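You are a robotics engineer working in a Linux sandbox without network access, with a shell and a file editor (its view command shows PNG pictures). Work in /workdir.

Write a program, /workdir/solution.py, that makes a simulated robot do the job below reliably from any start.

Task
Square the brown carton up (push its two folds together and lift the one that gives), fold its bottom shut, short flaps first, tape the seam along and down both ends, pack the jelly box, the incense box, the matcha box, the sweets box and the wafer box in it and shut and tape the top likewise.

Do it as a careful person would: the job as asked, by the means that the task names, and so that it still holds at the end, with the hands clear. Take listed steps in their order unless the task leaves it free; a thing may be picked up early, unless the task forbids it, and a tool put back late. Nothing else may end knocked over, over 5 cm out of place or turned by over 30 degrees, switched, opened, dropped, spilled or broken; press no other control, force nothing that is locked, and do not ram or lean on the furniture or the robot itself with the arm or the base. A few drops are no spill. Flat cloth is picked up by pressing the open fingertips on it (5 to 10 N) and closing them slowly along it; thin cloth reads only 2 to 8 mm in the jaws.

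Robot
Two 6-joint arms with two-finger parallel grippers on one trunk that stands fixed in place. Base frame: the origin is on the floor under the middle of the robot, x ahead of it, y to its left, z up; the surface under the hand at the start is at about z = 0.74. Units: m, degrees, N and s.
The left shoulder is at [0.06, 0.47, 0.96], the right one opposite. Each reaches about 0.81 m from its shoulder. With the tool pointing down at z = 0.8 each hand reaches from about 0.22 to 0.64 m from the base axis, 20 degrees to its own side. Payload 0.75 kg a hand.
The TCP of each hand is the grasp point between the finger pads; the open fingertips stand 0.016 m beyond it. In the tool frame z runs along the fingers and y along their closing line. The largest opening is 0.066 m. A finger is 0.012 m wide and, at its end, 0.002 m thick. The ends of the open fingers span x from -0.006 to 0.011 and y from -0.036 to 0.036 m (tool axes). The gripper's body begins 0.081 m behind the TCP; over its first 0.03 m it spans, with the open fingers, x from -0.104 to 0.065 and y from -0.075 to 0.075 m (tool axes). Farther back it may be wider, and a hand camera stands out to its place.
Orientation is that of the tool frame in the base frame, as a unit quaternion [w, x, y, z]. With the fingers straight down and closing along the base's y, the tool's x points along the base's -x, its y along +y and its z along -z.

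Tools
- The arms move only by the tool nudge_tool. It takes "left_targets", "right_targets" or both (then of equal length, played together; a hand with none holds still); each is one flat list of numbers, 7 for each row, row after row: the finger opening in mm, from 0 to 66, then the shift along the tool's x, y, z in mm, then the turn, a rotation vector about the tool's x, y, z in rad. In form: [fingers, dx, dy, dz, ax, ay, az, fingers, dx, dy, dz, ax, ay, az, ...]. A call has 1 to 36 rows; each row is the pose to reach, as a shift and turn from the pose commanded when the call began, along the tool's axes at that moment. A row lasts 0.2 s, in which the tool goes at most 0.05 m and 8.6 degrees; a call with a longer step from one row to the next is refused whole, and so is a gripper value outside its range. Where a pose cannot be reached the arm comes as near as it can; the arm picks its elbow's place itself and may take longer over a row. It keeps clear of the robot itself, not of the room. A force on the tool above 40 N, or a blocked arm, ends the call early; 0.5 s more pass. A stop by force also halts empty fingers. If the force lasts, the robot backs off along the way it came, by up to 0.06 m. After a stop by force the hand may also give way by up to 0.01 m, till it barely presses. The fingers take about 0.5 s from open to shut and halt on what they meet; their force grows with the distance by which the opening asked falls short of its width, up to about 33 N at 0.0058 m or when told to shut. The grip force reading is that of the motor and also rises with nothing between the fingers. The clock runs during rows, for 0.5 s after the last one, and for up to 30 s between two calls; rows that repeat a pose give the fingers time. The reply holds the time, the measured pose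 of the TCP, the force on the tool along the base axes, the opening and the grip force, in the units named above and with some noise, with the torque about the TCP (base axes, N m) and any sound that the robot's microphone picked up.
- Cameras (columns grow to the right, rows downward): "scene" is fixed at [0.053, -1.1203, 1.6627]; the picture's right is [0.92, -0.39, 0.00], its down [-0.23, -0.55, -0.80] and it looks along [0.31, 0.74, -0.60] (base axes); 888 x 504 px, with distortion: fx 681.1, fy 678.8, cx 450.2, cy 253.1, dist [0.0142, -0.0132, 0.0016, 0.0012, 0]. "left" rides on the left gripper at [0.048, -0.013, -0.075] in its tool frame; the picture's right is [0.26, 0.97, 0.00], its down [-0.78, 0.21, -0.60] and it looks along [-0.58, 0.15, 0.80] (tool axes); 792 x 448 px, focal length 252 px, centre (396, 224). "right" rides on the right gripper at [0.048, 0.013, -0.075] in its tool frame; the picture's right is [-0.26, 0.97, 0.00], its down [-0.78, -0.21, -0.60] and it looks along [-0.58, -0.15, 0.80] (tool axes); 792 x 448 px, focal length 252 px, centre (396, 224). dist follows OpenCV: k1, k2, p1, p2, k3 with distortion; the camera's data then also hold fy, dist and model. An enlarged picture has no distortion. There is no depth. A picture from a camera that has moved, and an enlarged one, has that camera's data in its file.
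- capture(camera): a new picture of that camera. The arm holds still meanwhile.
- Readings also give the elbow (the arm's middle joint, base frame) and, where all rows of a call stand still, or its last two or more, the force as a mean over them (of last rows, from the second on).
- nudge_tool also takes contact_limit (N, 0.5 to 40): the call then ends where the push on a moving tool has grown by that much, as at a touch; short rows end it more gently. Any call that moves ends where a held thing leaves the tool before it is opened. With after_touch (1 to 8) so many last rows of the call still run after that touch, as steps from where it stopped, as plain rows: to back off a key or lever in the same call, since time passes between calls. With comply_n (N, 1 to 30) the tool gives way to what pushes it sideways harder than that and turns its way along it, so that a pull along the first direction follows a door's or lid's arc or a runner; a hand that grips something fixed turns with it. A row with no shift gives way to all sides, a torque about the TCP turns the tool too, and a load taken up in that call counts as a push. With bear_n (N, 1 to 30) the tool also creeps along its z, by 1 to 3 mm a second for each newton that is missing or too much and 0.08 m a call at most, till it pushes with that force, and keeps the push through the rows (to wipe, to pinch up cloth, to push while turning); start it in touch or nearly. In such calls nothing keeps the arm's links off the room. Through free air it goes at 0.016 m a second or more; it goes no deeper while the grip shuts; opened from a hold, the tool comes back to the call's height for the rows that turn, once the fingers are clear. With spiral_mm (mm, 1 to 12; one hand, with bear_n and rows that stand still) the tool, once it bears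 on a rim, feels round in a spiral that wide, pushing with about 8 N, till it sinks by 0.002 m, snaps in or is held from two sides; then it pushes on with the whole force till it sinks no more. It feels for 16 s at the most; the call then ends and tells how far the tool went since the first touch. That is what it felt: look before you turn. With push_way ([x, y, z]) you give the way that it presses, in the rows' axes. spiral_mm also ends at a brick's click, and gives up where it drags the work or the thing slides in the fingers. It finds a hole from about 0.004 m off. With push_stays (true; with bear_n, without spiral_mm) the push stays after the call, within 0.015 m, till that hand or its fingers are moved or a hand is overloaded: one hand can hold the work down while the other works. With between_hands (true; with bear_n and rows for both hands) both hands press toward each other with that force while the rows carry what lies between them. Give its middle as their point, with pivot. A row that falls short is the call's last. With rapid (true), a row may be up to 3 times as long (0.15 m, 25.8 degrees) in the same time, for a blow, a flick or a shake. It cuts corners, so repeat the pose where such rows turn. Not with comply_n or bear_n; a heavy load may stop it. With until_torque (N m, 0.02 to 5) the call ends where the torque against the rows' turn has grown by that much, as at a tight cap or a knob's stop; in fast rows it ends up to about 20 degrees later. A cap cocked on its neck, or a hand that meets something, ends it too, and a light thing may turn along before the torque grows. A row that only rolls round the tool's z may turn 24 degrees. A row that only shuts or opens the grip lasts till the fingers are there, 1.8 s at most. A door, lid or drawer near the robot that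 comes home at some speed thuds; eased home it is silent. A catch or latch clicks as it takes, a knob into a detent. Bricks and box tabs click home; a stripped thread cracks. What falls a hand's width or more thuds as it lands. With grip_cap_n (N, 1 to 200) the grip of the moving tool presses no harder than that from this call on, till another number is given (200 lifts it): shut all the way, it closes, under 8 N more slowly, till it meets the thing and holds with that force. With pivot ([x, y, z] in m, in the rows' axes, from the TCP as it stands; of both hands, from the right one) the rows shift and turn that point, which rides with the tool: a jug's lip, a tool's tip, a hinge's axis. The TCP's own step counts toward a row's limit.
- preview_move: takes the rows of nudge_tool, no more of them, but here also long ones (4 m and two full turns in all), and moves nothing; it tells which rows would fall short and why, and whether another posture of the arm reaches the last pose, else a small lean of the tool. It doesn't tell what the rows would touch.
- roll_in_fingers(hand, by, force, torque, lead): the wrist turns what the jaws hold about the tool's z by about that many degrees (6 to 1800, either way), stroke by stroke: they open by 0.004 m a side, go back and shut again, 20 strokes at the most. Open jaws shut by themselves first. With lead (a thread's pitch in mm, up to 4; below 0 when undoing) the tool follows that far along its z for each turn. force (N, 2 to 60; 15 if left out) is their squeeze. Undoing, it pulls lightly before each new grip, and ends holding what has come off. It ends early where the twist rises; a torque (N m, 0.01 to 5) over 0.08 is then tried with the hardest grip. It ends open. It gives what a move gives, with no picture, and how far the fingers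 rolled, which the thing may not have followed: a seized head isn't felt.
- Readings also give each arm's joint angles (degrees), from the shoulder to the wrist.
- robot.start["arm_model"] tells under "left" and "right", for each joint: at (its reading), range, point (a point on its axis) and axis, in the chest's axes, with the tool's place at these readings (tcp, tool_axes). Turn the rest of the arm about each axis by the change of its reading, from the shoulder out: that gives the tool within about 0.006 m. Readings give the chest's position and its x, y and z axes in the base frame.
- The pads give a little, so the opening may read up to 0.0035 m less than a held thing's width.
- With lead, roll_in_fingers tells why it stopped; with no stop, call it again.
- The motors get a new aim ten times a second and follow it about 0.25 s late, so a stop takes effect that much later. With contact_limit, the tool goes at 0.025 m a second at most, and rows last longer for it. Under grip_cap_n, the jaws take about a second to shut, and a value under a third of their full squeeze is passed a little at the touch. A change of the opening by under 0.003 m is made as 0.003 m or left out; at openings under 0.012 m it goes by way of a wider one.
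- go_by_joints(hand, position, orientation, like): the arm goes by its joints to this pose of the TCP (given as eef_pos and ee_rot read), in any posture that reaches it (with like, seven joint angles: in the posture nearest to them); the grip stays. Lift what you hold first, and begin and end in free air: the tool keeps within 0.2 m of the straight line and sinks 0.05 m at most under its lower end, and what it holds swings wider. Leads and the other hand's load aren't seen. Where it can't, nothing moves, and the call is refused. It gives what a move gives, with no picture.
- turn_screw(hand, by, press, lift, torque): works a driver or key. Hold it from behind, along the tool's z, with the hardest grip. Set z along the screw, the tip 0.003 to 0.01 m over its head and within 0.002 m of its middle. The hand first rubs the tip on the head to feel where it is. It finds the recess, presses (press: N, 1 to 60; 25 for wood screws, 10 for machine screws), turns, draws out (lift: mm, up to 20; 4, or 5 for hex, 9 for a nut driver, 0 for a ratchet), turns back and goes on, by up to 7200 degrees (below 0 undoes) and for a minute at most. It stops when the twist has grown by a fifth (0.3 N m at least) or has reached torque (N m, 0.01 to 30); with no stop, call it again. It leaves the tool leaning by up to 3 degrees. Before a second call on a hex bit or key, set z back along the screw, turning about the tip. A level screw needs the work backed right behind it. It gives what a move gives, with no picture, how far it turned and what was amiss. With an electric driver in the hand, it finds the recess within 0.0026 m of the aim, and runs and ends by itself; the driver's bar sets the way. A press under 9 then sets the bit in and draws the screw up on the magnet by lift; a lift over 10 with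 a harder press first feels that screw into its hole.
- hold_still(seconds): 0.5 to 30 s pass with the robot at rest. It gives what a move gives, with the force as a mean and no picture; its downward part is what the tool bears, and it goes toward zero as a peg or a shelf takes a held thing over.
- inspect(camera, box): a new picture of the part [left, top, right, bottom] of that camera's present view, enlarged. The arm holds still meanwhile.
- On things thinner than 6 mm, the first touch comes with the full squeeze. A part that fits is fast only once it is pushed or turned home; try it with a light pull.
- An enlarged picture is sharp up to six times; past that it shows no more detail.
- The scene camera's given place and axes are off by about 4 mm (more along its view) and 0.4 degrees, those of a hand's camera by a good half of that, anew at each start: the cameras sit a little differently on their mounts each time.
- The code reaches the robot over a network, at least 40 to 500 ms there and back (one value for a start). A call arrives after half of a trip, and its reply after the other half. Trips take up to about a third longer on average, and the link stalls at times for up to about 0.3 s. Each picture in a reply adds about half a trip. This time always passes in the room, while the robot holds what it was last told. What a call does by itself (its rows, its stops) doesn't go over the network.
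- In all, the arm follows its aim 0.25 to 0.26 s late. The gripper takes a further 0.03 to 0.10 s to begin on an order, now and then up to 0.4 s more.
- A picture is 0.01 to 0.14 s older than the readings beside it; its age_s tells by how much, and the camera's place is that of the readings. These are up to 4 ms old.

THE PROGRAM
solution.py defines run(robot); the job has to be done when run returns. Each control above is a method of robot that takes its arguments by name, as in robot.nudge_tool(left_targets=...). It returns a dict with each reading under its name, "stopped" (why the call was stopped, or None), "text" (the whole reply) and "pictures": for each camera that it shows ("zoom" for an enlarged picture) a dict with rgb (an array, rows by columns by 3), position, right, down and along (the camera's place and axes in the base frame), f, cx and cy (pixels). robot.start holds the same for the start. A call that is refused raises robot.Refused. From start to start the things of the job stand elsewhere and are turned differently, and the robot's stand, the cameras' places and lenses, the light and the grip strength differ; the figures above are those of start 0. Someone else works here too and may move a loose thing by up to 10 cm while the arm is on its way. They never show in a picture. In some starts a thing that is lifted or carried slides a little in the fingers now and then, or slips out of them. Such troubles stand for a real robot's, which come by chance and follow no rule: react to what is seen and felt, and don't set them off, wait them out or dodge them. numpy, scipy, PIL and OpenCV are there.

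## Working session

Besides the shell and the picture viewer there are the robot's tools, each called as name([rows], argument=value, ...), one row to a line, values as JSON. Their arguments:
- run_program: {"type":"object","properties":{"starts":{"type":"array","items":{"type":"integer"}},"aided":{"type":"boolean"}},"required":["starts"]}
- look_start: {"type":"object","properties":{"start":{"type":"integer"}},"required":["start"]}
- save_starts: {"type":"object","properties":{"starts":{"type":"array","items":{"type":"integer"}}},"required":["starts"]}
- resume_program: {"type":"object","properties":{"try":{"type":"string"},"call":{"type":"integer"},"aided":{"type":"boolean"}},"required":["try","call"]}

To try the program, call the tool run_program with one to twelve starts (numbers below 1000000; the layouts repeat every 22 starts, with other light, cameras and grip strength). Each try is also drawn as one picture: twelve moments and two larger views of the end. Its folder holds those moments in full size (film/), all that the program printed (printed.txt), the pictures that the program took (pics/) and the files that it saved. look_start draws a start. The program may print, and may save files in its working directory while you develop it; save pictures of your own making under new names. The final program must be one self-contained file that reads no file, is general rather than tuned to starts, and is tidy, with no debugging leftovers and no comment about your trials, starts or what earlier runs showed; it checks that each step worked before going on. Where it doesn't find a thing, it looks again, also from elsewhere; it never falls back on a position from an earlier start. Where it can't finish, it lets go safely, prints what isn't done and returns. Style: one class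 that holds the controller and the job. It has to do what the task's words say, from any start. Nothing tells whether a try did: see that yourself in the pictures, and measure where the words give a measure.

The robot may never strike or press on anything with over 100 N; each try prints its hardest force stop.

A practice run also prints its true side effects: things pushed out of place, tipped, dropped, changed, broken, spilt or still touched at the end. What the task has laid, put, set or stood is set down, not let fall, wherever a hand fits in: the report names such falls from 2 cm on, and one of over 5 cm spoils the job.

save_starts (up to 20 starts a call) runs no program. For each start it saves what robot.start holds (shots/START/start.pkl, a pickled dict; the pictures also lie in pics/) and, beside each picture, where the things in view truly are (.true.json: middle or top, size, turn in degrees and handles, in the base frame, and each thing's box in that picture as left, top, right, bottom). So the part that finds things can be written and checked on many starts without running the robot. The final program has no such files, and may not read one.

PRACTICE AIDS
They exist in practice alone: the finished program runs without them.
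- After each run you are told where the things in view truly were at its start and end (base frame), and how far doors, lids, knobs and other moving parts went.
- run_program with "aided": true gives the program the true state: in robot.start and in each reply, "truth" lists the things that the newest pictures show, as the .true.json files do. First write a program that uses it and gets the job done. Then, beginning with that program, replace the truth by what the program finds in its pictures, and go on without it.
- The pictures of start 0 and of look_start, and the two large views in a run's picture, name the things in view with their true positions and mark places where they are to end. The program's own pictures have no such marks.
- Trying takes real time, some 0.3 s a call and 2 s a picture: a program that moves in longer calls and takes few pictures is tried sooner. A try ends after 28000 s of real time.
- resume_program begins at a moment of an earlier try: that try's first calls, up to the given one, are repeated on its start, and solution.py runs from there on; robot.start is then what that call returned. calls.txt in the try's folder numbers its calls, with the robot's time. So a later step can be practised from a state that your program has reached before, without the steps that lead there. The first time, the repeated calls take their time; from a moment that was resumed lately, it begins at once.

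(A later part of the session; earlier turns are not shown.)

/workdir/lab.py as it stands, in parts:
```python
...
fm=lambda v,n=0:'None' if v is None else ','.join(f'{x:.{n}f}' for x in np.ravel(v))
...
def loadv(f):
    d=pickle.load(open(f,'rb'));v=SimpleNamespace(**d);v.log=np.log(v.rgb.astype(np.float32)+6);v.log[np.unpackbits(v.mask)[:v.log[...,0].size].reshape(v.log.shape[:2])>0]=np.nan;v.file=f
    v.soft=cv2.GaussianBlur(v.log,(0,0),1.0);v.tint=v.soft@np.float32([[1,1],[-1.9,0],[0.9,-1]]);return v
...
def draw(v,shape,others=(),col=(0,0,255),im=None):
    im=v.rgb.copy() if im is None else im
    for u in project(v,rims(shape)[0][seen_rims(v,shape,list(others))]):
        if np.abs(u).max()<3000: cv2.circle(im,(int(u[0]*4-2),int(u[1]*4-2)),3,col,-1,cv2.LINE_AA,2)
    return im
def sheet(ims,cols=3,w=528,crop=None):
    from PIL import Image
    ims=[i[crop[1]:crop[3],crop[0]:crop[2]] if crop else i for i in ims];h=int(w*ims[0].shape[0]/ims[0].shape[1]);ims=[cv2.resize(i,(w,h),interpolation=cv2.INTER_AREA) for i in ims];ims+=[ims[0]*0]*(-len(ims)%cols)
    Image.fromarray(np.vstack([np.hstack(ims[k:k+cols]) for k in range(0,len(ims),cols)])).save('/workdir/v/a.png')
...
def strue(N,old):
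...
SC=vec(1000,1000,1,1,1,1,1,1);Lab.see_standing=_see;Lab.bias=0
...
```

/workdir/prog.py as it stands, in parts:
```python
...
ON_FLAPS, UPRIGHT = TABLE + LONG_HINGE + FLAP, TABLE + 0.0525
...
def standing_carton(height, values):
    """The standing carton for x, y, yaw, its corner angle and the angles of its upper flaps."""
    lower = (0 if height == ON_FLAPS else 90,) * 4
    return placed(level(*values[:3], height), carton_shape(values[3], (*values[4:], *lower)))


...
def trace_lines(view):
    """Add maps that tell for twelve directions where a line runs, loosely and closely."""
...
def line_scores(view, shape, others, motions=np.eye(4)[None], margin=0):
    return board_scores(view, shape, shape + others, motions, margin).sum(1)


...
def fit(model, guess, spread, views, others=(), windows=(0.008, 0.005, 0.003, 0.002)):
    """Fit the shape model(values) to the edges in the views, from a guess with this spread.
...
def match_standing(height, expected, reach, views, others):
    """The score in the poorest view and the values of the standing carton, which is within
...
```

```bash
cd /workdir && cat lab.py && cat src/z_job.py
```

```text
"dev harness: logs calls, pictures and truth around prog.Packer"
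import sys,pickle,time,glob,traceback
sys.path.insert(0,'/workdir')
from prog import *
import prog
np.set_printoptions(precision=4,suppress=True,linewidth=170)
fm=lambda v,n=0:'None' if v is None else ','.join(f'{x:.{n}f}' for x in np.ravel(v))
class Lab(Packer):
    quiet=False
    def __init__(s,robot,state=None):
        if state:
            r,t=state.split(':');s.__dict__.update(pickle.load(open(glob.glob(f'/workdir/runs/{r}{"" if "_" in r else "_*"}/st_{t}.pkl')[0],'rb')));s.robot=robot;s.sounds=[]
            s.__dict__.setdefault('seen',True)
            if 'gun' not in vars(s): s.gun,s.gun_out,s.gun_home=s.gun_home,s.gun_place is not None,s.gun_place
        else:
            s.n=0;s.T={};s.now={};s.k=0;s.note(robot.start);super().__init__(robot)
    def note(s,r):
        if 'truth' in r: s.now={t['name'].replace('brown carton ',''):t for t in r['truth']};s.T.update(s.now)
        for l in r['text'].split('\n'):
            if any(k in l.lower() for k in('sound','heard','stop','short')) and not l.startswith('stops so') and not(s.quiet and set(l.replace(',','').split()[1:])=={'rip'}): print(f'   !{s.n}',l[:170])
    def call(s,control,**a):
        s.n+=1
        try: r=super().call(control,**a)
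        except RuntimeError:
            if 'like' in a: print('   refused',s.n,a['hand'],fm(s.read_joints(a['hand'])),'->',fm(np.delete(a['like'],2)),'at',fm(s.reply[a['hand']+'_eef_pos'],3),'->',fm(a['position'],3))
            raise
        s.note(r)
        if 'out of reach' in r['text'] or r.get('stopped'): print('     q',*[fm(s.read_joints(h))+' F'+fm(r[h+'_ft_force']) for h in HANDS if h+'_targets' in a])
        return r
    def picture(s,camera):
        v=super().picture(camera);d={k:x for k,x in vars(v).items() if k in('name','given','pose','rgb','focal','centre','dist','joints','table')}
        d['mask']=np.packbits(np.isnan(v.log[...,0]));d['truth']=dict(s.T);d['now']=list(s.now);d['call']=s.n;d['tag']=getattr(s,'tag','')
        pickle.dump(d,open(f'v{s.n:04d}_{camera}.pkl','wb'));return v
    def save(s,name):
        pickle.dump({k:v for k,v in vars(s).items() if k!='robot'},open(f'st_{name}.pkl','wb'));print(f'[{name} call {s.n} t={s.reply["clock"]:.0f}]')
def loadv(f):
    d=pickle.load(open(f,'rb'));v=SimpleNamespace(**d);v.log=np.log(v.rgb.astype(np.float32)+6);v.log[np.unpackbits(v.mask)[:v.log[...,0].size].reshape(v.log.shape[:2])>0]=np.nan;v.file=f
    v.soft=cv2.GaussianBlur(v.log,(0,0),1.0);v.tint=v.soft@np.float32([[1,1],[-1.9,0],[0.9,-1]]);return v
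def views(run,pat='*'):
    V=[loadv(f) for f in sorted(glob.glob(f'/workdir/runs/{run}{"" if "_" in run else "_*"}/v{pat}.pkl'))];t={}
    for v in V:
        if not hasattr(v,'table'):
            L=t.setdefault(v.name,[])
            if len(L)<5: L.append(commonest(table_tints(v,[])))
            v.table=np.median(L,axis=0)
    return V
def draw(v,shape,others=(),col=(0,0,255),im=None):
    im=v.rgb.copy() if im is None else im
    for u in project(v,rims(shape)[0][seen_rims(v,shape,list(others))]):
        if np.abs(u).max()<3000: cv2.circle(im,(int(u[0]*4-2),int(u[1]*4-2)),3,col,-1,cv2.LINE_AA,2)
    return im
def sheet(ims,cols=3,w=528,crop=None):
    from PIL import Image
    ims=[i[crop[1]:crop[3],crop[0]:crop[2]] if crop else i for i in ims];h=int(w*ims[0].shape[0]/ims[0].shape[1]);ims=[cv2.resize(i,(w,h),interpolation=cv2.INTER_AREA) for i in ims];ims+=[ims[0]*0]*(-len(ims)%cols)
    Image.fromarray(np.vstack([np.hstack(ims[k:k+cols]) for k in range(0,len(ims),cols)])).save('/workdir/v/a.png')
class Fake:
    "kinematic stand-in for the robot"
    class Refused(Exception): pass
    def __init__(s,k):
        s.start=pickle.load(open(f'/workdir/shots/{k}/start.pkl','rb'));s.r={k:v for k,v in s.start.items() if k!='pictures'};s.r['text']='';s.t=0
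        s.q={h:np.delete(vec(*s.r[h+'_joint angles']),2) for h in HANDS};s.mount={h:inverse(links(h,s.q[h])[2])@camera_frame(s.start['pictures'][h]) for h in HANDS}
    def out(s):
        for h in HANDS:
            q=s.q[h]+sag(h,s.q[h]);T=links(h,q)[2];s.r[h+'_joint angles']=list(np.insert(q,2,0));s.r[h+'_eef_pos']=list(T[:3,3]);s.r[h+'_ee_rot']=list(np.roll(Rotation.from_matrix(T[:3,:3]).as_quat(),1))
        s.r['clock']=s.t;return dict(s.r)
    def go_by_joints(s,hand,position,orientation,like): q=np.delete(vec(*like),2);s.t+=1+np.abs(q-s.q[hand]).max()/45;s.q[hand]=q;return s.out()
    def hold_still(s,seconds): s.t+=seconds;return s.out()
    def nudge_tool(s,**a):
        for h in HANDS:
            if h+'_targets' in a:
                T=links(h,s.q[h])[2];rows=np.reshape(a[h+'_targets'],(-1,7))
                for r in rows: s.q[h]=min(solve(h,T@pose(r[1:4]/1000,spin(np.degrees(r[4:])))),key=lambda q:np.abs(q-s.q[h]).max())
                s.r[h+'_opening']=r[0]/1000
        s.t+=0.2*len(rows)+0.8;return s.out()
    def capture(s,camera):
        p=dict(s.start['pictures'][camera])
        if camera in HANDS: T=links(camera,s.q[camera]+sag(camera,s.q[camera]))[2]@s.mount[camera];p.update(position=T[:3,3],right=T[:3,0],down=T[:3,1],along=T[:3,2])
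        return dict(pictures={camera:p},text='')
def cal(k):
    V=views(f'065_start{k}');s=Packer(Fake(k));E,flat=pickle.load(open(f'runs/065_start{k}/cal.pkl','rb'))
    for h in HANDS: s.arms[h].errors=E[h] if isinstance(E,dict) else E[HANDS.index(h)]
    for v in V[1:]: v.pose=s.true_camera(v.name,v.joints,v.given)
    return s,V,flat
def cparts(w,fl={}):
    TH=BOARD;e=vec(cos(w),0,sin(w));c0=vec(-.11,0,TH/2);c1=vec(.11,0,TH/2);c2=c1+.15*e;c3=c0+.15*e;out={}
    for n,a,b,hh in(('front',c0,c1,.0505),('right',c1,c2,.0465),('back',c2,c3,.0505),('left',c3,c0,.0465)):
        t=unit(b-a);inn=np.cross(t,Y);m=(a+b)/2-inn*TH/2;out[n+' wall' if n!='front' else 'brown carton']=m
        for e_,sg in(('top',1),('bottom',-1)):
            k=f'{n} {e_} flap';f=fl.get(k,0);out[k]=m+vec(0,sg*hh,0)+.0382*(vec(0,sg,0)*cos(f)+inn*sin(f))
    return out
def ctrue(N,w0=90):
    "true carton from truth: root, axes, corner, middle"
    w=next((t['now'] if n!='back wall' else 180-t['now'] for n,t in N.items() if n.endswith('wall')),w0)
    P=cparts(w,{n:t['now'] for n,t in N.items() if 'flap' in n});ks=[k for k in P if k in N]
    if len(ks)<3: return None
    A=np.array([P[k] for k in ks]);B=np.array([N[k]['centre'] for k in ks]);R=Rotation.align_vectors(B-B.mean(0),A-A.mean(0))[0].as_matrix();c=B.mean(0)-R@A.mean(0)
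    return c,R,w,c+R@vec(.075*cos(w),0,.075*sin(w)+BOARD/2)
def ctext(N):
    r=ctrue(N)
    if r is None: return 'unseen'
    c,R,w,m=r;up=int(np.abs(R[2]).argmax())
    return (f'root {fm(c[:2]*1000)}' if up==2 else f'mid {fm(m*1000)}')+f' yaw {bearing(R[:,0]):.1f} {"-+"[int(R[2,up]>0)]}{"uvn"[up]} tilt {np.degrees(np.arccos(abs(R[2,up]))):.0f} w {w:.0f} '+' '.join(f"{''.join(x[0] for x in n.split()[:2])}={t['now']:.0f}" for n,t in sorted(N.items()) if 'flap' in n and abs(t['now'])>2.5)
def traced(cls,names):
    "print a line after each of these methods"
    for name,show in names.items():
        def wrapm(f,name,show):
            def g(s,*a,**k):
                try: r=f(s,*a,**k)
                except RuntimeError as e: print(f'#{s.n} {name} RAISED {e}');raise
                x=show(s,r,*a)
                if x is not None: print(f'#{s.n} {name} {x}')
                return r
            return g
        setattr(cls,name,wrapm(getattr(cls,name),name,show))
def boxerr(s,n):
    t=s.T.get(n+' box');b=s.boxes[n]
    return f"{fm((b.values[:2]-t['centre'][:2])*1000)},{wrap(b.values[2]-t['yaw'],180):.0f}"+(f" tilt{t['tilt']}" if t['tilt'] else '') if t else '?'
def gtext(g): z=g[:3,2];return f'{np.degrees(np.arctan2(z[0],-z[2])):.0f}/{np.degrees(np.arcsin(z[1])):.0f}'
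traced(Lab,{'shift_box':lambda s,r,n,h,g,p:f'{n} {h[0]} {gtext(g)} off {fm((s.boxes[n].values-p)[:2]*1000)},{wrap((s.boxes[n].values-p)[2],180):.0f} err {boxerr(s,n)}',
 'rake_box':lambda s,r,n,h,w,o:f'{n} {h[0]} pull {fm((w[3]-w[2])[:2,3]*1000)} now {fm(s.boxes[n].values*(1000,1000,1))} err {boxerr(s,n)}',
 'find_boxes':lambda s,r,*N:' '.join(f'{n[0]}:{boxerr(s,n)}' for n in N),
 'see_lying':lambda s,r,*a:f'{fm(s.lying*(1000,1000,1,1))} | {ctext(s.now)}','calibrate':lambda s,r,*a:f'{fm(s.lying*(1000,1000,1,1),1)} | {ctext(s.now)}'})

def strue(N,old):
    "truth as standing values"
    r=ctrue(N,old[3])
    if r is None: return None
    c,R,w,m=r
    if abs(R[2,1])<.9: return None
    end='top' if R[2,1]>0 else 'bottom';yaw=bearing(R[:,0]);v=vec(m[0],m[1],yaw,w if end=='bottom' else 180-w,*[np.nan]*4)
    if wrap(yaw+65)**2>8100: v[2]=wrap(yaw+180)
    for n,t in N.items():
        if n.endswith(end+' flap'):
            P=cparts(w);o=R@(P[n.split()[0]+' wall' if not n.startswith('front') else 'brown carton']-vec(.075*cos(w),0,.075*sin(w)));v[4+int(round((bearing(o)-v[2]+90)/90))%4]=t['now']
    return v
def _see(s,f=Lab.see_standing):
    s.tag=dict(height=s.height,before=s.standing.copy(),others=s.obstacles('carton'));f(s);s.tag='';t=strue(s.now,s.standing)
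    if t is None: print(f'#{s.n} see',fm(s.standing*SC),'|',ctext(s.now));return
    t=np.where(np.isnan(t),s.standing,t);print(f'#{s.n} true',fm(t*SC),'err',fm((s.standing-t)*SC),f'score {SCORES[-1]:.0f}','taped'*s.taped,'' if abs(ctrue(s.now)[1][2,1])>.997 else ctext(s.now))
    if getattr(s,'cheat',0): s.note_standing(s.height,t-s.bias)
SC=vec(1000,1000,1,1,1,1,1,1);Lab.see_standing=_see;Lab.bias=0
def why(s,h,way):
    "postures along a way, both branches, ignoring slack"
    P=filled(way)
    for q in s.postures(h,way[0]):
        o=[]
        for T in P:
            S=s.postures(h,T)
            if not S: o.append('OUT '+fm(T[:3,3]*1000));break
            q1=min(S,key=lambda x:np.abs(x-q).max());j=np.abs(q1-q).max();q=q1
            if any(T is W or np.allclose(T,W,atol=1e-6) for W in way): o.append(f'{slack(h,q):.0f}'+(f'({fm(q)})' if slack(h,q)<3 or abs(q[4])<5 else ''))
            if j>70: o.append('JUMP')
        print(h,*o)

def gtrue(s):
    "true gun in the right hand: H (mm), theta, a"
    g=s.now.get('red tape gun')
    if not g: return 'gun unseen'
    B=inverse(s.tool('right'));H=apply(B,vec(*g['handles'][0]));v=apply(B,vec(*g['centre']))-H
    return f"H {fm(H*1000)} th {np.degrees(np.arctan2(v[0],v[2])):.1f} a {np.degrees(np.arcsin(abs(v[1])/norm(v)))-10:.1f} o {s.read_opening('right')*1000:.1f}"
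def btrue(s,n):
    t=s.now.get(n+' box')
    return f"{n} {fm(apply(inverse(s.carton),vec(*t['centre']))*1000)} yaw {wrap(t['yaw']-s.standing[2]-90,180):.0f} tilt {t['tilt']}" if t else n+' unseen'
traced(Lab,{'see_held_gun':lambda s,r,*a:gtrue(s)+f' est {fm(s.gun_in_hand[:3,3]*1000)} {bearing(s.gun_in_hand[[2,0],0]):.1f}','tail_length':lambda s,r,h:f'{h} {r*1000:.0f}','find_gun':lambda s,r:gerr(s),'put_gun_back':lambda s,r:gerr(s),'slide_gun':lambda s,r,g:gerr(s),'see_packed':lambda s,r,N:'; '.join(btrue(s,k)+(' e'+boxerr(s,k))*(k in N) for k in BOXES if s.boxes[k].base>TABLE and(k==N[0] or N==['sweets']))+' | '+ctext(s.now)[:32],
 'wedge_short_flaps':lambda s,r,*a:ctext(s.now)})
Lab.quiet=True
traced(Lab,{'roll_tape':lambda s,r,n:n+' '+''.join(x[0] for x in r)})

SCORES=[];_ms=prog.match_standing
def _m(*a):
    r=_ms(*a);SCORES.append(r[0])
    if r[0]<=90: print('   low score',round(r[0]))
    return r
prog.match_standing=_m
def gerr(s):
    g=s.T.get('red tape gun');return f"at {fm(s.gun[:2,3]*1000)},{bearing(s.gun[:,0]):.0f} true {fm(vec(*g['handles'][0])*1000)},{g['yaw']} tilt {g['tilt']}"
NAMES="cal found parked stand shut taped over packed shut2 done".split()
def _stages(s,f=Lab.stages):
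    def saving(step,name):
        def g(): step();s.save(name)
        return g
    S=[(t,saving(step,n)) for (t,step),n in zip(f(s),NAMES)];return S[s.first:s.last]
Lab.stages=_stages
def main(robot,state=None,last=None,cls=Lab,first=None,**flags):
    "run the job with the log in a file"
    out=sys.stdout;sys.stdout=open('log.txt','w',buffering=1);t0=time.process_time()
    try:
        s=cls(robot,state);s.__dict__.update(flags)
        s.first=NAMES.index(first) if first else NAMES.index(state.split(':')[1])+1 if state else 0;s.last=NAMES.index(last)+1 if last else None
        s.work()
    except Exception: traceback.print_exc(file=sys.stdout)
    finally: sys.stdout.close();sys.stdout=out
    L=open('log.txt').read().strip().split('\n');print(L[-1][:150],'| troubles',sum(l.startswith('Trouble') for l in L),f'cpu {time.process_time()-t0:.0f}')

class Step(Lab):
    "splits moves into short calls and prints the truth after each"
    on=0;chunk=3
    def tipc(s,h):
        F=level(*s.lying[:3]) if s.carton is None else s.carton
        return f"{h[0]} tip {fm(apply(inverse(F)@s.tool(h),.016*Z)*1000)} lag {fm((s.aim(h)-s.tool(h))[:3,3]@F[:3,:3]*1000)} o{s.read_opening(h)*1000:.0f}"
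    def send(s,begin,rows,options):
        if not s.on: return super().send(begin,rows,options)
        n=super().send(begin,rows[:s.chunk],options);F=level(*s.lying[:3]) if s.carton is None else s.carton
        print(f' {s.n}',*[f"{h[0]} tip {fm(apply(inverse(F)@s.tool(h),.016*Z)*1000)} F {fm(vec(*s.reply[h+'_ft_force'])@F[:3,:3])} o{s.read_opening(h)*1000:.0f}" for h in HANDS],'|',ctext(s.now));return n
def pick(robot,*states):
    "the saved state that this resumed try begins at"
    def off(st):
        r,t=st.split(':');R=pickle.load(open(glob.glob(f'/workdir/runs/{r}{"" if "_" in r else "_*"}/st_{t}.pkl')[0],'rb'))['reply']
        return sum(np.abs(vec(*R[h+'_joint angles'])-robot.start[h+'_joint angles']).sum() for h in HANDS)
    return min(states,key=off)

    # ------------------------------------------------------------ the job

    def stages(self):
        return [('finding the carton', self.survey),
                ('finding the boxes and the tape gun', self.find_things),
                ('setting the boxes aside', self.park_boxes),
                ('squaring the carton up', self.set_up_carton),
                ('folding the bottom shut', self.shut_end),
                ('taping the bottom', self.tape_end),
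                ('turning the carton over', self.turn_over),
                ('packing the boxes', self.pack),
                ('folding the top shut', self.shut_end),
                ('taping the top', self.tape_end)]

    def clear_away(self):
        """Put the gun back, and take the empty hands away from the table."""
        with contextlib.suppress(RuntimeError, TimeoutError):
            self.stow_gun()
        for hand in HANDS:
            with contextlib.suppress(RuntimeError):
                if self.arms[hand].load:
                    self.let_go(hand)
                self.go_home(hand)

    def work(self):
        """Go through the stages, each at most three times, and tell what is left undone."""
        stages, failures = self.stages(), 0
        while stages and failures < 3:
            try:
                stages[0][1]()
                stages, failures = stages[1:], 0
            except RuntimeError as trouble:
                self.recover(trouble)
                failures += 1
            except TimeoutError as trouble:
                self.recover(trouble)
                break
        self.clear_away()
        if stages:
            print('Not done:', ', '.join(title for title, _ in stages))
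        else:
            print('The carton is packed and taped.')


def run(robot):
    Packer(robot).work()
```

```bash
cd /workdir && cat src/g_fold.py
```

```text
    # ------------------------------------------------------------ the standing carton

    def note_standing(self, height, values):
        """Keep x, y, yaw, the corner angle and the near, right, far and left flaps' angles."""
        if wrap(values[2] + 65) ** 2 > 90 ** 2:
            values = vec(*values[:2], values[2] + 180, values[3], *np.roll(values[4:], 2))
        self.height, self.standing = height, vec(*values[:2], wrap(values[2]), *values[3:])
        self.carton = level(*self.standing[:3], height)
        self.things['carton'] = standing_carton(height, self.standing)

    def expect(self, place=None, **flaps):
        """Note what a move should have made of the carton."""
        values = self.standing.copy()
        values[:3] = values[:3] if place is None else place
        for name, angle in flaps.items():
            values[4 + FLAPS.index(name)] = angle
        self.note_standing(self.height, values)

    def flap(self, name):
        return self.standing[4 + FLAPS.index(name)]

    def see_standing(self):
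        """Find the standing carton again, with the angles of its flaps and the tape on them."""
        others, self.seen, middle = self.obstacles('carton'), False, self.carton[:3, 3]
        for reach, away, spread in (((0.12, 0.12, 36), 0.44, 0.7), ((0.2, 0.2, 88), 0.5, 1.0),
                                    ((0.2, 0.2, 88), 0.5, 1.6)):
            views = list(map(trace_lines, self.carton_views(HANDS, middle + 0.04 * Z, 48, away, spread)))
            for height in dict.fromkeys((self.height, ON_FLAPS, UPRIGHT)):
                score, values = match_standing(height, self.standing, reach, views, others)
                tops = [top for top in (height, ON_FLAPS) if has_tape(views, level(*values[:3], top))]
                if score > (40 if tops else 90):
                    self.seen, self.taped = True, bool(tops)
                    if self.taped:
                        return self.note_standing(tops[0], np.r_[values[:4], [88] * 4])
                    return self.note_standing(height, values)
            middle = (self.carton[:3, 3] + vec(*values[:2], self.height)) / 2
        raise RuntimeError('the standing carton was not found')

    def at_corner(self, hand, slant, tilt, press):
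        """In the carton's frame, open fingers astride of the hand's own upright edge."""
        out = SIDE[hand] * heading(-slant)
        corner = SIDE[hand] * vec(0.1135 - 0.033 * sin(slant), 0.033 * cos(slant) - 0.0785, 0)
        rotation, height = leaning(out, tilt), 0.8515 if self.height == ON_FLAPS else 0.81
        return tips_at(corner + out * (0.003 - press) - 0.003 * rotation[:, 0]
                       + (height - self.height) * Z, rotation, 0.016)

    def cage_way(self, hand, goal):
        """A hand's way when the carton is slid to x, y, yaw between both."""
        frames = [level(*place, self.height) for place in np.linspace(self.standing[:3], goal, 6)]
        ways = []
        for tilt, slant in itertools.product((55, 48), (35, 25, 45, 18)):
            off, on = (self.at_corner(hand, slant, tilt, press) for press in (-0.04, 0.004))
            ways.append([shifted(frames[0] @ off, 0.07 * Z), frames[0] @ off,
                         *(frame @ on for frame in frames),
                         frames[-1] @ off, shifted(frames[-1] @ off, 0.07 * Z)])
        return self.best_way(hand, ways, WIDE)

    def best_way(self, hand, ways, opening, target='carton'):
        """The first of the ways that is easy to follow and clear of all but its target."""
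        def ease(way):
            return min(self.entry(hand, way)[0], 6)
        ways = sorted(ways, key=ease, reverse=True)
        return next((way for way in ways if self.is_open(hand, way, opening, [target])), ways[0])

    def stretch(self, ways, first, last=None, **options):
        """Follow a stretch of each hand's way."""
        self.follow({hand: way[first:last] for hand, way in ways.items()}, **options)

    def is_at(self, goal, within=0.01):
        return steps(self.carton, level(*goal, self.height), within, 6) == 1

    def slide_carton(self, goal):
        ways = {hand: self.cage_way(hand, goal) for hand in HANDS}
        self.enter(ways, WIDE)
        self.stretch(ways, 1, 2)
        self.stretch(ways, 2, 3, speed=0.05)
        self.stretch(ways, 3, 8, speed=0.06, turn=15)
        self.expect(goal)
        self.stretch(ways, 8)

    def true_up(self):
        """Pinch both short flaps of the open tube and bring it, square, to the bench."""
        goal, ways = vec(*BENCH[ON_FLAPS], 92), {}
        for hand in HANDS:
            options, slope = [], self.flap(hand)
            for facing, tilt in itertools.product((0, 180), (0, 15)):
                def pinch(x, y, yaw, corner, back=0.0):
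                    wall = level(x, y, yaw, ON_FLAPS) @ pose(
                        SIDE[hand] * X * (LENGTH + BOARD) / 2 + SHORT_HINGE * Z, about_z(corner - 90))
                    return (wall @ pose((0, 0, 0), about_y(-SIDE[hand] * slope) @ spin(tilt * X))
                            @ pose((0.035 + back) * Z, leaning(heading(facing - 90), 0)))
                options.append([pinch(*self.standing[:4], 0.08),
                                *(pinch(*stop) for stop in np.linspace(self.standing[:4], goal, 5)),
                                pinch(*goal, 0.08)])
            ways[hand] = self.best_way(hand, options, 0.04)
        self.enter(ways, 0.04)
        self.stretch(ways, 1, 2, speed=0.08)
        self.pinch_card(*HANDS)
        self.stretch(ways, 2, 6, speed=0.05, turn=15, hold=2)
        self.note_standing(ON_FLAPS, vec(*goal, *self.standing[4:]))
        for hand in HANDS:
            self.grip(hand, 0.03)
        self.stretch(ways, 6)

    def bring_carton(self, goal, within=0.01):
        self.persist('slide the carton', functools.partial(self.slide_carton, goal),
                     lambda: self.is_at(goal, within))

    def persist(self, what, step, is_done, tries=4):
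        """Take a step with the standing carton and look at it, until it is done."""
        if not self.seen:
            self.see_standing()
        for _ in range(tries):
            if is_done():
                return
            try:
                step()
            except RuntimeError as trouble:
                self.recover(trouble)
            self.see_standing()
        if not is_done():
            raise TimeoutError(f'could not {what}')

    # ------------------------------------------------------------ folding the flaps

    def at_flap(self, name, angle, rotation, radius, off, along=0.0):
        """The tips so far up a flap and off its outer face, when the flap is at this angle."""
        k = FLAPS.index(name)
        out = heading(90 * k - 90)
        hinge = out * LENGTH / 2 + Z * SHORT_HINGE if k % 2 else out * WIDTH / 2 + Z * LONG_HINGE
        return self.carton @ tips_at(hinge + along * X + radius * (Z * cos(angle) - out * sin(angle))
                                     + off * (out * cos(angle) + Z * sin(angle)), rotation)

    def bend_short_flaps(self):
        """Bend both short flaps in at once, so far that they stay nearly shut."""
        ways = {}
        for hand in HANDS:
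            out = SIDE[hand] * X
            arc = [self.at_flap(hand, angle, leaning(out, np.interp(angle, (0, 60, 90, 138), (8, 44, 45, 37))),
                                np.interp(angle, (90, 138), (0.05, 0.043)), 0.009)
                   for angle in (0, 30, 60, 90, 115, 138, 115, 90, 60)]
            aside = shifted(arc[0], self.carton[:3, :3] @ out * 0.025)
            ways[hand] = [shifted(aside, 0.06 * Z), aside, *arc,
                          shifted(arc[-1], self.carton[:3, :3] @ out * 0.03 + 0.05 * Z)]
        self.enter(ways, 0.05)
        self.stretch(ways, 1, 2)
        self.stretch(ways, 2, 8, speed=0.07)
        self.wait(5)
        self.expect(left=74, right=74)
        self.stretch(ways, 8, speed=0.1)

    def long_flap_way(self, hand):
        """The way on which a hand turns its long flap by the corner, which does not push the
        carton away, and then presses it down with the outer finger."""
        name, side, ways = LONG_FLAP[hand], SIDE[hand], []
        for tilt in (55, 65, 45):
            def at(angle, turned, off, opening=0.0):
                turn = spin(side * turned * X)
                tool = self.at_flap(name, angle, turn @ leaning(side * X, tilt), 0.058, off, side * 0.087)
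                return shifted(tool, self.carton[:3, :3] @ turn @ Y * -side * opening / 2)
            held = [at(angle, angle, BOARD / 2) for angle in np.linspace(self.flap(name), 50, 4)]
            pressed = [at(angle, turned, 0.006, 0.034)
                       for angle, turned in ((50, 25), (62, 0), (80, -12), (105, -12))]
            down = at(105, -12, 0.008)
            above, outside = (shifted(down, 0.07 * Z + side * by * self.carton[:3, 1]) for by in (0.02, 0.04))
            lead = [held[0] @ pose(-0.07 * Z), *held, *pressed] if self.flap(name) < FOLDED else [outside]
            ways.append([*lead, down, above])
        return self.best_way(hand, ways, 0.034)

    def wedge_tool(self, above, along=0.0):
        return self.carton @ tips_at(vec(along, 0.035, SHORT_HINGE + above), leaning(-Y, 0), 0.016)

    def wedge_short_flaps(self):
        """Spread the right hand's fingers between the short flaps and take these down level."""
        above, angles = 0.011, np.arange(-20, 21, 0.5)
        self.move('right', self.wedge_tool(above), speed=0.05)
        self.grip('right', WIDE)
        for _ in range(14):
            tips = apply(inverse(self.carton) @ self.tool('right'), 0.016 * Z)[2] - SHORT_HINGE
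            gaps = (LENGTH - 2 * FLAP * np.cos(np.radians(angles))
                    - 0.77 * (BOARD + FLAP * np.sin(np.radians(angles)) - tips))
            rise = angles[np.abs(gaps - self.read_opening('right')).argmin()]
            if rise <= -3:
                return
            while self.arms['right'].opening > self.read_opening('right') + 0.004:
                self.arms['right'].opening -= 0.003
            above -= 0.005 if rise > 8 else 0.003
            self.move('right', self.wedge_tool(above), speed=0.03)
        raise RuntimeError('the short flaps slipped from the fingers')

    def fold_long_flap(self, hand, way):
        """Fold a long flap that stands between the hand's fingers, and keep it down."""
        self.pinch_card(hand)
        self.move(hand, *way[2:5], speed=0.05, turn=20)
        self.grip(hand, 0.034)
        self.move(hand, *way[5:9], speed=0.05)
        self.arms[hand].opening = 0.012
        self.move(hand, way[9], speed=0.05, hold=1)

    def fold_over_wedge(self, way):
        """Fold the near flap over the short ones while the right hand holds them level."""
        wedge = [self.wedge_tool(0.06, 0.15), self.wedge_tool(0.05)]
        self.enter({'left': way}, 0.04)
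        self.enter({'right': wedge + [self.wedge_tool(-0.02)]}, 0.05)
        self.follow({'left': way[1:2], 'right': wedge[1:]})
        self.wedge_short_flaps()
        self.fold_long_flap('left', way)
        self.grip('right', 0.03)
        self.move('right', *wedge[::-1])

    def fold_long_flaps(self):
        """Bring both long flaps down and hold them so for a while, so that they stay half shut."""
        ways = {hand: self.long_flap_way(hand) for hand in HANDS}
        for k, hand in enumerate(sorted(HANDS, key=lambda hand: self.flap(LONG_FLAP[hand]) < FOLDED)):
            way = ways[hand]
            if self.flap(LONG_FLAP[hand]) >= FOLDED:
                self.enter({hand: way}, 0.012)
                self.move(hand, way[1], speed=0.05)
            elif k == 0:
                self.fold_over_wedge(way)
            else:
                self.enter({hand: way}, 0.04)
                self.move(hand, way[1])
                self.fold_long_flap(hand, way)
            self.expect(left=88, right=88, **{LONG_FLAP[hand]: 90})
        self.wait(5)
        self.expect(near=52, far=52)
        self.stretch(ways, -1, speed=0.05)

    def fold_flaps(self):
        shorts = self.flap('left'), self.flap('right')
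        if max(self.flap('near'), self.flap('far')) >= FOLDED:
            self.bring_carton(BENCH[self.height], 0.03)
        else:
            if self.height == UPRIGHT or max(shorts) > 45 or abs(self.standing[2] + 90) > 35:
                self.bring_carton(BENCH[self.height], 0.017 if self.height == ON_FLAPS else 0.01)
            if self.height == ON_FLAPS and max(shorts) <= 45:
                self.persist('stand the carton square', self.true_up, lambda: (
                    self.is_at(BENCH[ON_FLAPS], 0.017) and abs(self.standing[3] - 90) < 3.5))
            if min(shorts) < 62:
                return self.bend_short_flaps()
        return self.fold_long_flaps()

    def shut_end(self):
        """Fold the upper end shut, short flaps first."""
        self.persist('fold the flaps', self.fold_flaps, lambda: self.standing[4:].min() >= FOLDED, 8)
```

```bash
cd /workdir && grep -n "stand call" -A 25 runs/098_start9/log.txt | cut -c1-200; sed -n '/^def match_standing/,/^def /p' src/a_vision.py
```

```text
35:[stand call 315 t=856]
36-   low score -32
37-   low score -66
38-   low score 60
39-   low score -40
40-   low score -29
41-   low score -26
42-Trouble: the standing carton was not found
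43-   low score -57
44-   low score -78
45-   low score 32
46-   low score -26
47-   low score 36
48-   low score -31
49-Trouble: the standing carton was not found
50-   low score -20
51-   low score -31
52-   low score 16
53-   low score -15
54-   low score -52
55-   low score -33
56-Trouble: the standing carton was not found
57-Not done: folding the bottom shut, taping the bottom, turning the carton over, packing the boxes, folding the top shut, taping the top
def match_standing(height, expected, reach, views, others):
    """The score in the poorest view and the values of the standing carton, which is within
    reach of the expected ones."""
    model = functools.partial(standing_carton, height)

    def any_flaps(values):
        shapes = [model(np.r_[values[:4], flaps]) for flaps in FLAP_STATES]
        return shapes[0][:4] + shapes[0][8:] + [p for shape in shapes for p in shape[4:8]]

    def score(shape, rest):
        return sum(line_scores(view, shape, rest)[0] for view in views)

    def support(k, angle):
        shape = model(np.r_[values[:k], angle, values[k + 1:]])
        if k == 3:
            return score(shape, others) - 0.5 * abs(angle - expected[k])
        return score([shape.pop(k)], shape + others) + 9 * math.exp(-((angle - expected[k]) / 12) ** 2)

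    values = search(any_flaps, expected, reach, (0.008, 0.008, 4), views, others, loose_scores)[1]
    for guide, scoring in ((any_flaps, loose_scores), (model, line_scores)):
        values = search(guide, values, (0.008, 0.008, 4), (0.002, 0.002, 1), views, others, scoring)[1]
        taped = has_tape(views, level(*values[:3], height))
        for k in (4, 6, 5, 7):
            covered = taped or k % 2 and min(values[4], values[6]) >= FOLDED
            values[k] = 88 if covered else max(range(-46, 97, 2), key=functools.partial(support, k))
        values[3] = max(range(70, 111, 2), key=functools.partial(support, 3))
    values = fit(model, values, (0.003, 0.003, 1.5, 2) + (0.5 if taped else 3,) * 4, views, others,
                 (0.004, 0.003, 0.002)).values
    return min(line_scores(view, model(values), others)[0] for view in views), values
```

```bash
cd /workdir && sed -n 25,36p runs/098_start9/log.txt | cut -c1-220; ls runs/098_start9 | grep '^v03' | head -20 | tr '\n' ' '; cat t2.py; sed -n '/^def standing_carton/,/^def /p' src/a_geometry.py; sed -n '/^def search/,/^def fit/p' src/a_vision.py;  sed -n '/^def trace_lines/,/^def match_lying/p' src/a_vision.py
```

```text
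#224 calibrate 416.1,-156.4,-93.5,2.0 | root 410,-157 yaw -93.7 +n tilt 0 w 2 
#247 see_lying 417,-147,-93,2 | root 409,-147 yaw -93.2 +n tilt 0 w 2 
#268 see_lying 415,-139,-93,2 | root 408,-139 yaw -93.4 +n tilt 0 w 2 
#275 see_lying 415,-158,-91,2 | root 409,-158 yaw -91.8 +n tilt 0 w 2 
   !292 stopped in row 19 (right hand): the force on the tool passed its limit at 40 N (the readings are from after the stop); the commanded pose is now the measured one
     q 33,25,100,34,41,-72 F6,5,-0
#298 see_lying 430,-139,-92,91 | root 424,-111 yaw -92.3 +n tilt 0 w 80 
   low score 74
   low score 33
#315 true 347,-54,-89,79,-1,0,0,-0 err 8,11,0,9,2,-22,1,1 score 175  
[stand call 315 t=856]
   low score -32
v0309_left.pkl v0311_right.pkl v0313_left.pkl v0315_right.pkl v0323_left.pkl v0325_right.pkl v0327_left.pkl v0329_right.pkl v0331_left.pkl v0333_right.pkl v0337_left.pkl v0339_right.pkl v0341_left.pkl v0343_right.pkl v0345_left.pkl v0347_right.pkl v0351_left.pkl v0353_right.pkl v0355_left.pkl v0357_right.pkl from lab import *
import multiprocessing as mp
C=pickle.load(open('sscases.pkl','rb'))
def one(k):
    V=[trace_lines(loadv(f)) for f in C[k]];tag=V[0].tag;o=tag['others'];v=V[1];N={n:v.truth[n] for n in v.now};tr=strue(N,tag['before'])
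    if tr is None: return f'{k} none'
    h=ON_FLAPS if ctrue(N,90)[3][2]>.83 else UPRIGHT;t=time.process_time()
    far=np.abs(tr[:2]-tag['before'][:2]).max()>.12 or abs(tr[2]-tag['before'][2])>36
    sc,x=prog._ms(h,tag['before'],(.2,.2,88) if far else (.12,.12,36),V,o) if hasattr(prog,'_ms') else match_standing(h,tag['before'],(.2,.2,88) if far else (.12,.12,36),V,o)
    S=standing_carton(h,x);r=[]
    for v in V:
        a=line_scores(v,S,o)[0];L=v.lines;v.lines=[(l!=0)*1. for l in L];b=line_scores(v,S,o)[0];v.lines=L;r.append(f'{a:.0f}/{b:.0f}={a/max(b,1):.2f}')
    e=x-tr;e[2]=wrap(e[2],180)
    return f"{k} {C[k][1][9:-10]} fl {fm(tr[4:])} err {fm(e*SC)} {' '.join(r)} {time.process_time()-t:.0f}s"
if __name__=='__main__':
    with mp.Pool(2) as p:
        for r in p.map(one,list(map(int,sys.argv[1:])) or range(len(C))): print(r)
def standing_carton(height, values):
    """The standing carton for x, y, yaw, its corner angle and the angles of its upper flaps."""
    lower = (0 if height == ON_FLAPS else 90,) * 4
    return placed(level(*values[:3], height), carton_shape(values[3], (*values[4:], *lower)))


BOXES = {'jelly': (0.110, 0.042, 0.032), 'incense': (0.100, 0.038, 0.028),
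         'matcha': (0.075, 0.050, 0.038), 'sweets': (0.070, 0.048, 0.032),
         'wafer': (0.085, 0.050, 0.036)}
SLOTS = {name: vec(0.298 + 0.068 * k, 0.21, 90)
         for k, name in enumerate(('sweets', 'jelly', 'matcha', 'incense', 'wafer'))}

# For each box, how far along the carton it ends up, and how high above the floor.
PACKING = {'wafer': (-0.085, 0), 'matcha': (0.085, 0), 'jelly': (0.027, 0), 'incense': (-0.027, 0),
           'sweets': (0, 0.031)}
FLOOR = TABLE + 0.0085


def box_shape(name, size):
def search(model, guess, reach, step, views, others=(), scoring=colour_scores):
    """The best score on a grid of x, y and yaw, the first three of the model's values."""
    xs, ys, yaws = (guess[k] + step[k] * np.arange(-(reach[k] // step[k]), reach[k] // step[k] + 1)
                    for k in range(3))
    places = np.array(list(itertools.product(xs, ys)))
    motions = np.tile(np.eye(4), (len(places), 1, 1))
    motions[:, :2, 3] = places - guess[:2]
    best = (-math.inf, guess)
    for yaw in yaws:
        shape = model(vec(*guess[:2], yaw, *guess[3:]))
        scores = sum(scoring(view, shape, list(others), motions, max(0.004, 0.7 * step[0]))
                     for view in views)
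        if scores.max() > best[0]:
            best = (scores.max(), vec(*places[scores.argmax()], yaw, *guess[3:]))
    return best


def match_edges(view, shape, others, window):
    """For the rim points in view, the first clear edge that a path out of the face crosses."""
    chosen = seen_rims(view, shape, others)
    points, outs, normals = (rows[chosen] for rows in rims(shape))
    places = project(view, points)
    along = project(view, points + 1e-3 * np.cross(normals, outs)) - places
    along /= np.linalg.norm(along, axis=1, keepdims=True) + 1e-9
    across = along[:, ::-1] * (1, -1)
    across *= np.sign(((project(view, points + 1e-3 * outs) - places) * across).sum(1))[:, None]
    scale = view.focal[0] / norm(shape[0].pose[:3, 3] - view.pose[:3, 3])
    half = max(window * scale, 2.0) + 1
    track = np.arange(-half, half + 0.01, 0.5)
    line = places[:, None] + across[:, None] * track[:, None]
    profile = sum(sample(view.log, line + k * along[:, None]) for k in (-1.5, 0, 1.5)) / 3
    clear = np.isfinite(profile).all((1, 2))
    slope = 2 * np.linalg.norm(
        gaussian_filter1d(np.nan_to_num(profile), 1.0, axis=1, order=1, mode='nearest'), axis=2)
    before, here, after = slope[:, :-2], slope[:, 1:-1], slope[:, 2:]
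    peaks = (here > before) & (here >= after) & (here > np.maximum(0.05, 0.3 * slope.max(1))[:, None])
    found = np.flatnonzero(clear & peaks.any(1))
    at = found, peaks[found].argmax(1)
    step = track[at[1] + 1] + 0.25 * (before - after)[at] / (before - 2 * here + after)[at]
    return SimpleNamespace(view=view, chosen=chosen[found], across=across[found], scale=scale,
                           places=places[found] + across[found] * step[:, None], tried=clear.sum())


def misses(match, points):
    return ((project(match.view, points[match.chosen]) - match.places) * match.across).sum(1)


def fit(model, guess, spread, views, others=(), windows=(0.008, 0.005, 0.003, 0.002)):
def trace_lines(view):
    """Add maps that tell for twelve directions where a line runs, loosely and closely."""
    x, y = np.meshgrid(*[np.arange(-7, 8, dtype=np.float32)] * 2)
    slopes = []
    for angle in range(0, 180, 15):
        along, across = x * cos(angle) + y * sin(angle), y * cos(angle) - x * sin(angle)
        kernel = across * np.exp(-0.5 * ((along / 3) ** 2 + across ** 2))
        slopes.append(np.linalg.norm(cv2.filter2D(np.nan_to_num(view.log), -1, kernel), axis=2)
                      / (kernel * across).sum())
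    blank = cv2.dilate(np.isnan(view.log[..., 0]).astype(np.uint8), np.ones((9, 9))) > 0
    blank[[0, -1]] = blank[:, [0, -1]] = True
    steepest, direction = np.max(slopes, axis=0), np.argmax(slopes, axis=0)
    ridge = cv2.morphologyEx(steepest, cv2.MORPH_TOPHAT, np.ones((7, 7), np.uint8))
    strength = np.clip((ridge - 0.8 * np.percentile(steepest[~blank], 30) - 0.004) / 0.018, 0, 1)
    strength *= steepest > 0.7 * cv2.dilate(steepest, np.ones((3, 3)))
    view.lines = [np.array([~blank * (cv2.dilate(strength * ((direction - k + 1) % 12 < 3),
                                                 np.ones((size, size))) - 0.35) for k in range(12)])
                  for size in (7, 3)]
    return view


def board_scores(view, boards, covers, motions, margin):
    """For each motion and each thin board, how much of its outline the picture shows."""
    eye, rows = view.pose[:3, 3], []
    for p in boards:
        half = np.divide(p.size, 2)
        outline = np.array([(side * half * out + spot * along, along)
                            for along, out in ((X, Y), (Y, X)) for side in (1, -1)
                            for spot in np.arange(0.005 - half @ along, half @ along, 0.008)])
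        outline = outline @ p.pose[:3, :3].T + (p.pose[:3, 3], 0 * X)
        rest = [other for other in covers if other is not p]
        rows.append(outline[~hidden(eye, outline[:, 0] + 0.008 * unit(eye - p.pose[:3, 3]), rest)])
    points, alongs = np.concatenate(rows).astype(np.float32).transpose(1, 0, 2)
    owners = np.repeat(np.eye(len(rows), dtype=np.float32), list(map(len, rows)), axis=0)
    lines, scores = view.lines[margin < 0.005], []
    for some in np.array_split((inverse(view.pose) @ motions).astype(np.float32),
                               len(motions) // 1000 + 1):
        places, ahead = (pixels(view, ends @ some[:, :3, :3].transpose(0, 2, 1) + some[:, None, :3, 3])
                         for ends in (points, points + 0.002 * alongs))
        right, down = (ahead - places).transpose(2, 0, 1)
        column, row = np.clip(places, 0, np.subtract(lines.shape[:0:-1], 1)).astype(int).transpose(2, 0, 1)
        direction = np.round(np.degrees(np.arctan2(down, right)) / 15).astype(int) % 12
        scores.append(lines[direction, row, column] * np.minimum(np.hypot(right, down), 1) @ owners)
    return np.concatenate(scores)


def line_scores(view, shape, others, motions=np.eye(4)[None], margin=0):
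    return board_scores(view, shape, shape + others, motions, margin).sum(1)


def loose_scores(view, shape, others, motions, margin):
    """Like line_scores for a carton's body, and for the best of several sets of upper flaps."""
    scores = board_scores(view, shape, shape[:12] + others, motions, margin)
    flaps = scores[:, 8:].reshape(len(motions), -1, 4)
    return scores[:, :8].sum(1) + np.maximum(flaps.max(1), 0).sum(1)


def search(model, guess, reach, step, views, others=(), scoring=colour_scores):
    """The best score on a grid of x, y and yaw, the first three of the model's values."""
    xs, ys, yaws = (guess[k] + step[k] * np.arange(-(reach[k] // step[k]), reach[k] // step[k] + 1)
                    for k in range(3))
    places = np.array(list(itertools.product(xs, ys)))
    motions = np.tile(np.eye(4), (len(places), 1, 1))
    motions[:, :2, 3] = places - guess[:2]
    best = (-math.inf, guess)
    for yaw in yaws:
        shape = model(vec(*guess[:2], yaw, *guess[3:]))
        scores = sum(scoring(view, shape, list(others), motions, max(0.004, 0.7 * step[0]))
                     for view in views)
        if scores.max() > best[0]:
            best = (scores.max(), vec(*places[scores.argmax()], yaw, *guess[3:]))
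    return best


def match_edges(view, shape, others, window):
    """For the rim points in view, the first clear edge that a path out of the face crosses."""
    chosen = seen_rims(view, shape, others)
    points, outs, normals = (rows[chosen] for rows in rims(shape))
    places = project(view, points)
    along = project(view, points + 1e-3 * np.cross(normals, outs)) - places
    along /= np.linalg.norm(along, axis=1, keepdims=True) + 1e-9
    across = along[:, ::-1] * (1, -1)
    across *= np.sign(((project(view, points + 1e-3 * outs) - places) * across).sum(1))[:, None]
    scale = view.focal[0] / norm(shape[0].pose[:3, 3] - view.pose[:3, 3])
    half = max(window * scale, 2.0) + 1
    track = np.arange(-half, half + 0.01, 0.5)
    line = places[:, None] + across[:, None] * track[:, None]
    profile = sum(sample(view.log, line + k * along[:, None]) for k in (-1.5, 0, 1.5)) / 3
    clear = np.isfinite(profile).all((1, 2))
    slope = 2 * np.linalg.norm(
        gaussian_filter1d(np.nan_to_num(profile), 1.0, axis=1, order=1, mode='nearest'), axis=2)
    before, here, after = slope[:, :-2], slope[:, 1:-1], slope[:, 2:]
    peaks = (here > before) & (here >= after) & (here > np.maximum(0.05, 0.3 * slope.max(1))[:, None])
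    found = np.flatnonzero(clear & peaks.any(1))
    at = found, peaks[found].argmax(1)
    step = track[at[1] + 1] + 0.25 * (before - after)[at] / (before - 2 * here + after)[at]
    return SimpleNamespace(view=view, chosen=chosen[found], across=across[found], scale=scale,
                           places=places[found] + across[found] * step[:, None], tried=clear.sum())


def misses(match, points):
    return ((project(match.view, points[match.chosen]) - match.places) * match.across).sum(1)


def fit(model, guess, spread, views, others=(), windows=(0.008, 0.005, 0.003, 0.002)):
    """Fit the shape model(values) to the edges in the views, from a guess with this spread.

    Gives the values, their information matrix, and how many rim points were looked at and
    what share of these lie on an edge.
    """
    guess, spread = np.array(guess, float), np.array(spread, float)
    scaled = np.zeros(len(guess))
    for window in windows:
        shape = model(guess + scaled * spread)
        matches = [match_edges(view, shape, list(others), window) for view in views]

        def residuals(trial):
            points = rims(model(guess + trial * spread))[0]
            return np.concatenate([misses(m, points) / max(window * m.scale / 5, 0.6)
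                                   for m in matches] + [trial])
        solution = least_squares(residuals, scaled, loss='cauchy', max_nfev=12)
        scaled = solution.x
    tried, good = sum(m.tried for m in matches), (np.abs(solution.fun[:-len(guess)]) < 2).sum()
    return SimpleNamespace(values=guess + scaled * spread, tried=tried, share=good / max(tried, 1),
                           information=solution.jac.T @ solution.jac / np.outer(spread, spread))


def locate(model, guess, reach, views, others=(), step=0.012):
    """Search by colour, coarsely and finely, and then fit the edges."""
    turn = math.degrees(step / norm(vec(*envelope(np.eye(4), model(0 * guess)).size[:2]))) * 2
    _, guess = search(model, guess, reach, (step, step, turn), views, others)
    score, guess = search(model, guess, (step, step, turn), (0.003, 0.003, turn / 4), views, others)
    found = fit(model, guess, (0.004, 0.004, 4), views, others, (0.005, 0.003, 0.002))
    found.score = score
    return found


def match_lying(expected, reach, corners, views, others):
```

```bash
cd /workdir && cat > /tmp/a.py <<'E'
from lab import *
V=[loadv(f'runs/098_start9/v{n}.pkl') for n in('0309_left','0311_right','0313_left','0315_right')]
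ims=[]
for P in (V[:2],V[2:]):
    P=[trace_lines(v) for v in P];tag=P[0].tag;o=tag['others'];v=P[1];N={n:v.truth[n] for n in v.now};tr=strue(N,tag['before'])
    print('before',fm(tag['before']*SC),'true',fm(tr*SC))
    sc,x=match_standing(ON_FLAPS,tag['before'],(.12,.12,36),P,o);print(sc,fm(x*SC))
    tr=np.nan_to_num(tr)
    best=fit(functools.partial(standing_carton,ON_FLAPS),tr,(0.003,0.003,1.5,2)+(3,)*4,P,o,(0.004,0.003,0.002)).values
    print(' true-fit',fm(best*SC),[line_scores(v,standing_carton(ON_FLAPS,best),o)[0] for v in P],[line_scores(v,standing_carton(ON_FLAPS,x),o)[0] for v in P])
    for v in P: ims.append(draw(v,standing_carton(ON_FLAPS,best),o,(0,255,0),draw(v,standing_carton(ON_FLAPS,x),o)))
sheet(ims,2,700)
E
python /tmp/a.py 2>&1 || PYTHONPATH=. python /tmp/a.py; grep -n "FLAP_STATES" -A2 src/a_*.py | head; grep -n "def carton_views" -A22 src/*.py
```

```text
before 360,-40,-90,90,0,0,0,0 true 347,-54,-89,79,-1,0,0,-0
73.94861722173871 356,-41,-89,89,1,-14,2,-8
 true-fit 355,-55,-89,79,-1,1,-0,-1 [np.float64(173.0438109467146), np.float64(299.1229167812428)] [np.float64(73.94861722173871), np.float64(164.55969979828126)]
before 360,-40,-90,90,0,0,0,0 true 347,-54,-89,79,-1,0,0,-0
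174.52291464780274 356,-43,-89,88,1,-22,1,1
 true-fit 354,-55,-89,79,1,-1,-1,-0 [np.float64(290.4700361560718), np.float64(261.45835020219596)] [np.float64(183.74600007326188), np.float64(174.52291464780274)]
src/a_geometry.py:281:FLAP_STATES = ((88, 88, 88, 88), (52, 76, 52, 76), (0, 0, 0, 0), (-31, -29, -31, -29))
src/a_geometry.py-282-
src/a_geometry.py-283-
--
src/a_vision.py:323:        shapes = [model(np.r_[values[:4], flaps]) for flaps in FLAP_STATES]
src/a_vision.py-324-        return shapes[0][:4] + shapes[0][8:] + [p for shape in shapes for p in shape[4:8]]
src/a_vision.py-325-
src/f_square.py:14:    def carton_views(self, hands, target, pitch=50, reach=0.38, spread=0.7):
src/f_square.py-15-        return [self.look(hand, target, 42 * SIDE[hand], pitch, reach, spread) for hand in hands]
src/f_square.py-16-
src/f_square.py-17-    def see_lying(self, hands=HANDS, corners=CORNERS):
src/f_square.py-18-        """Find the lying carton again, and how far it is open, which its near end shows best."""
src/f_square.py-19-        self.seen = False
src/f_square.py-20-        for reach, spread in (((0.06, 0.06, 20), 0.7), ((0.16, 0.16, 60), 1.5), ((0.2, 0.3, 90), 2.0)):
src/f_square.py-21-            middle = lying(*self.lying)[:3, 3]
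src/f_square.py-22-            if len(corners) == 1:
src/f_square.py-23-                views = self.carton_views(hands, middle, 58, 0.4, spread)
src/f_square.py-24-            else:
src/f_square.py-25-                views = [self.look(hand, middle - 0.09 * X, 25 * SIDE[hand], 52, 0.3 + reach[0], spread, 90)
src/f_square.py-26-                         for hand in hands]
src/f_square.py-27-            if spread > 1:
src/f_square.py-28-                self.go_home(*HANDS, posture=ASIDE)
src/f_square.py-29-                views.append(self.picture('scene'))
src/f_square.py-30-            found = match_lying(self.lying, reach, corners, views, self.obstacles('carton'))
src/f_square.py-31-            if found.score > 0.2 * len(views) and found.share > 0.5:
src/f_square.py-32-                return self.note_lying(found.values)
src/f_square.py-33-        raise RuntimeError('the lying carton was not found')
src/f_square.py-34-
src/f_square.py-35-    def drag_flat(self, goal, press):
src/f_square.py-36-        """Press the carton flat and slide it toward x, y, yaw under the right hand's open fingers.
```

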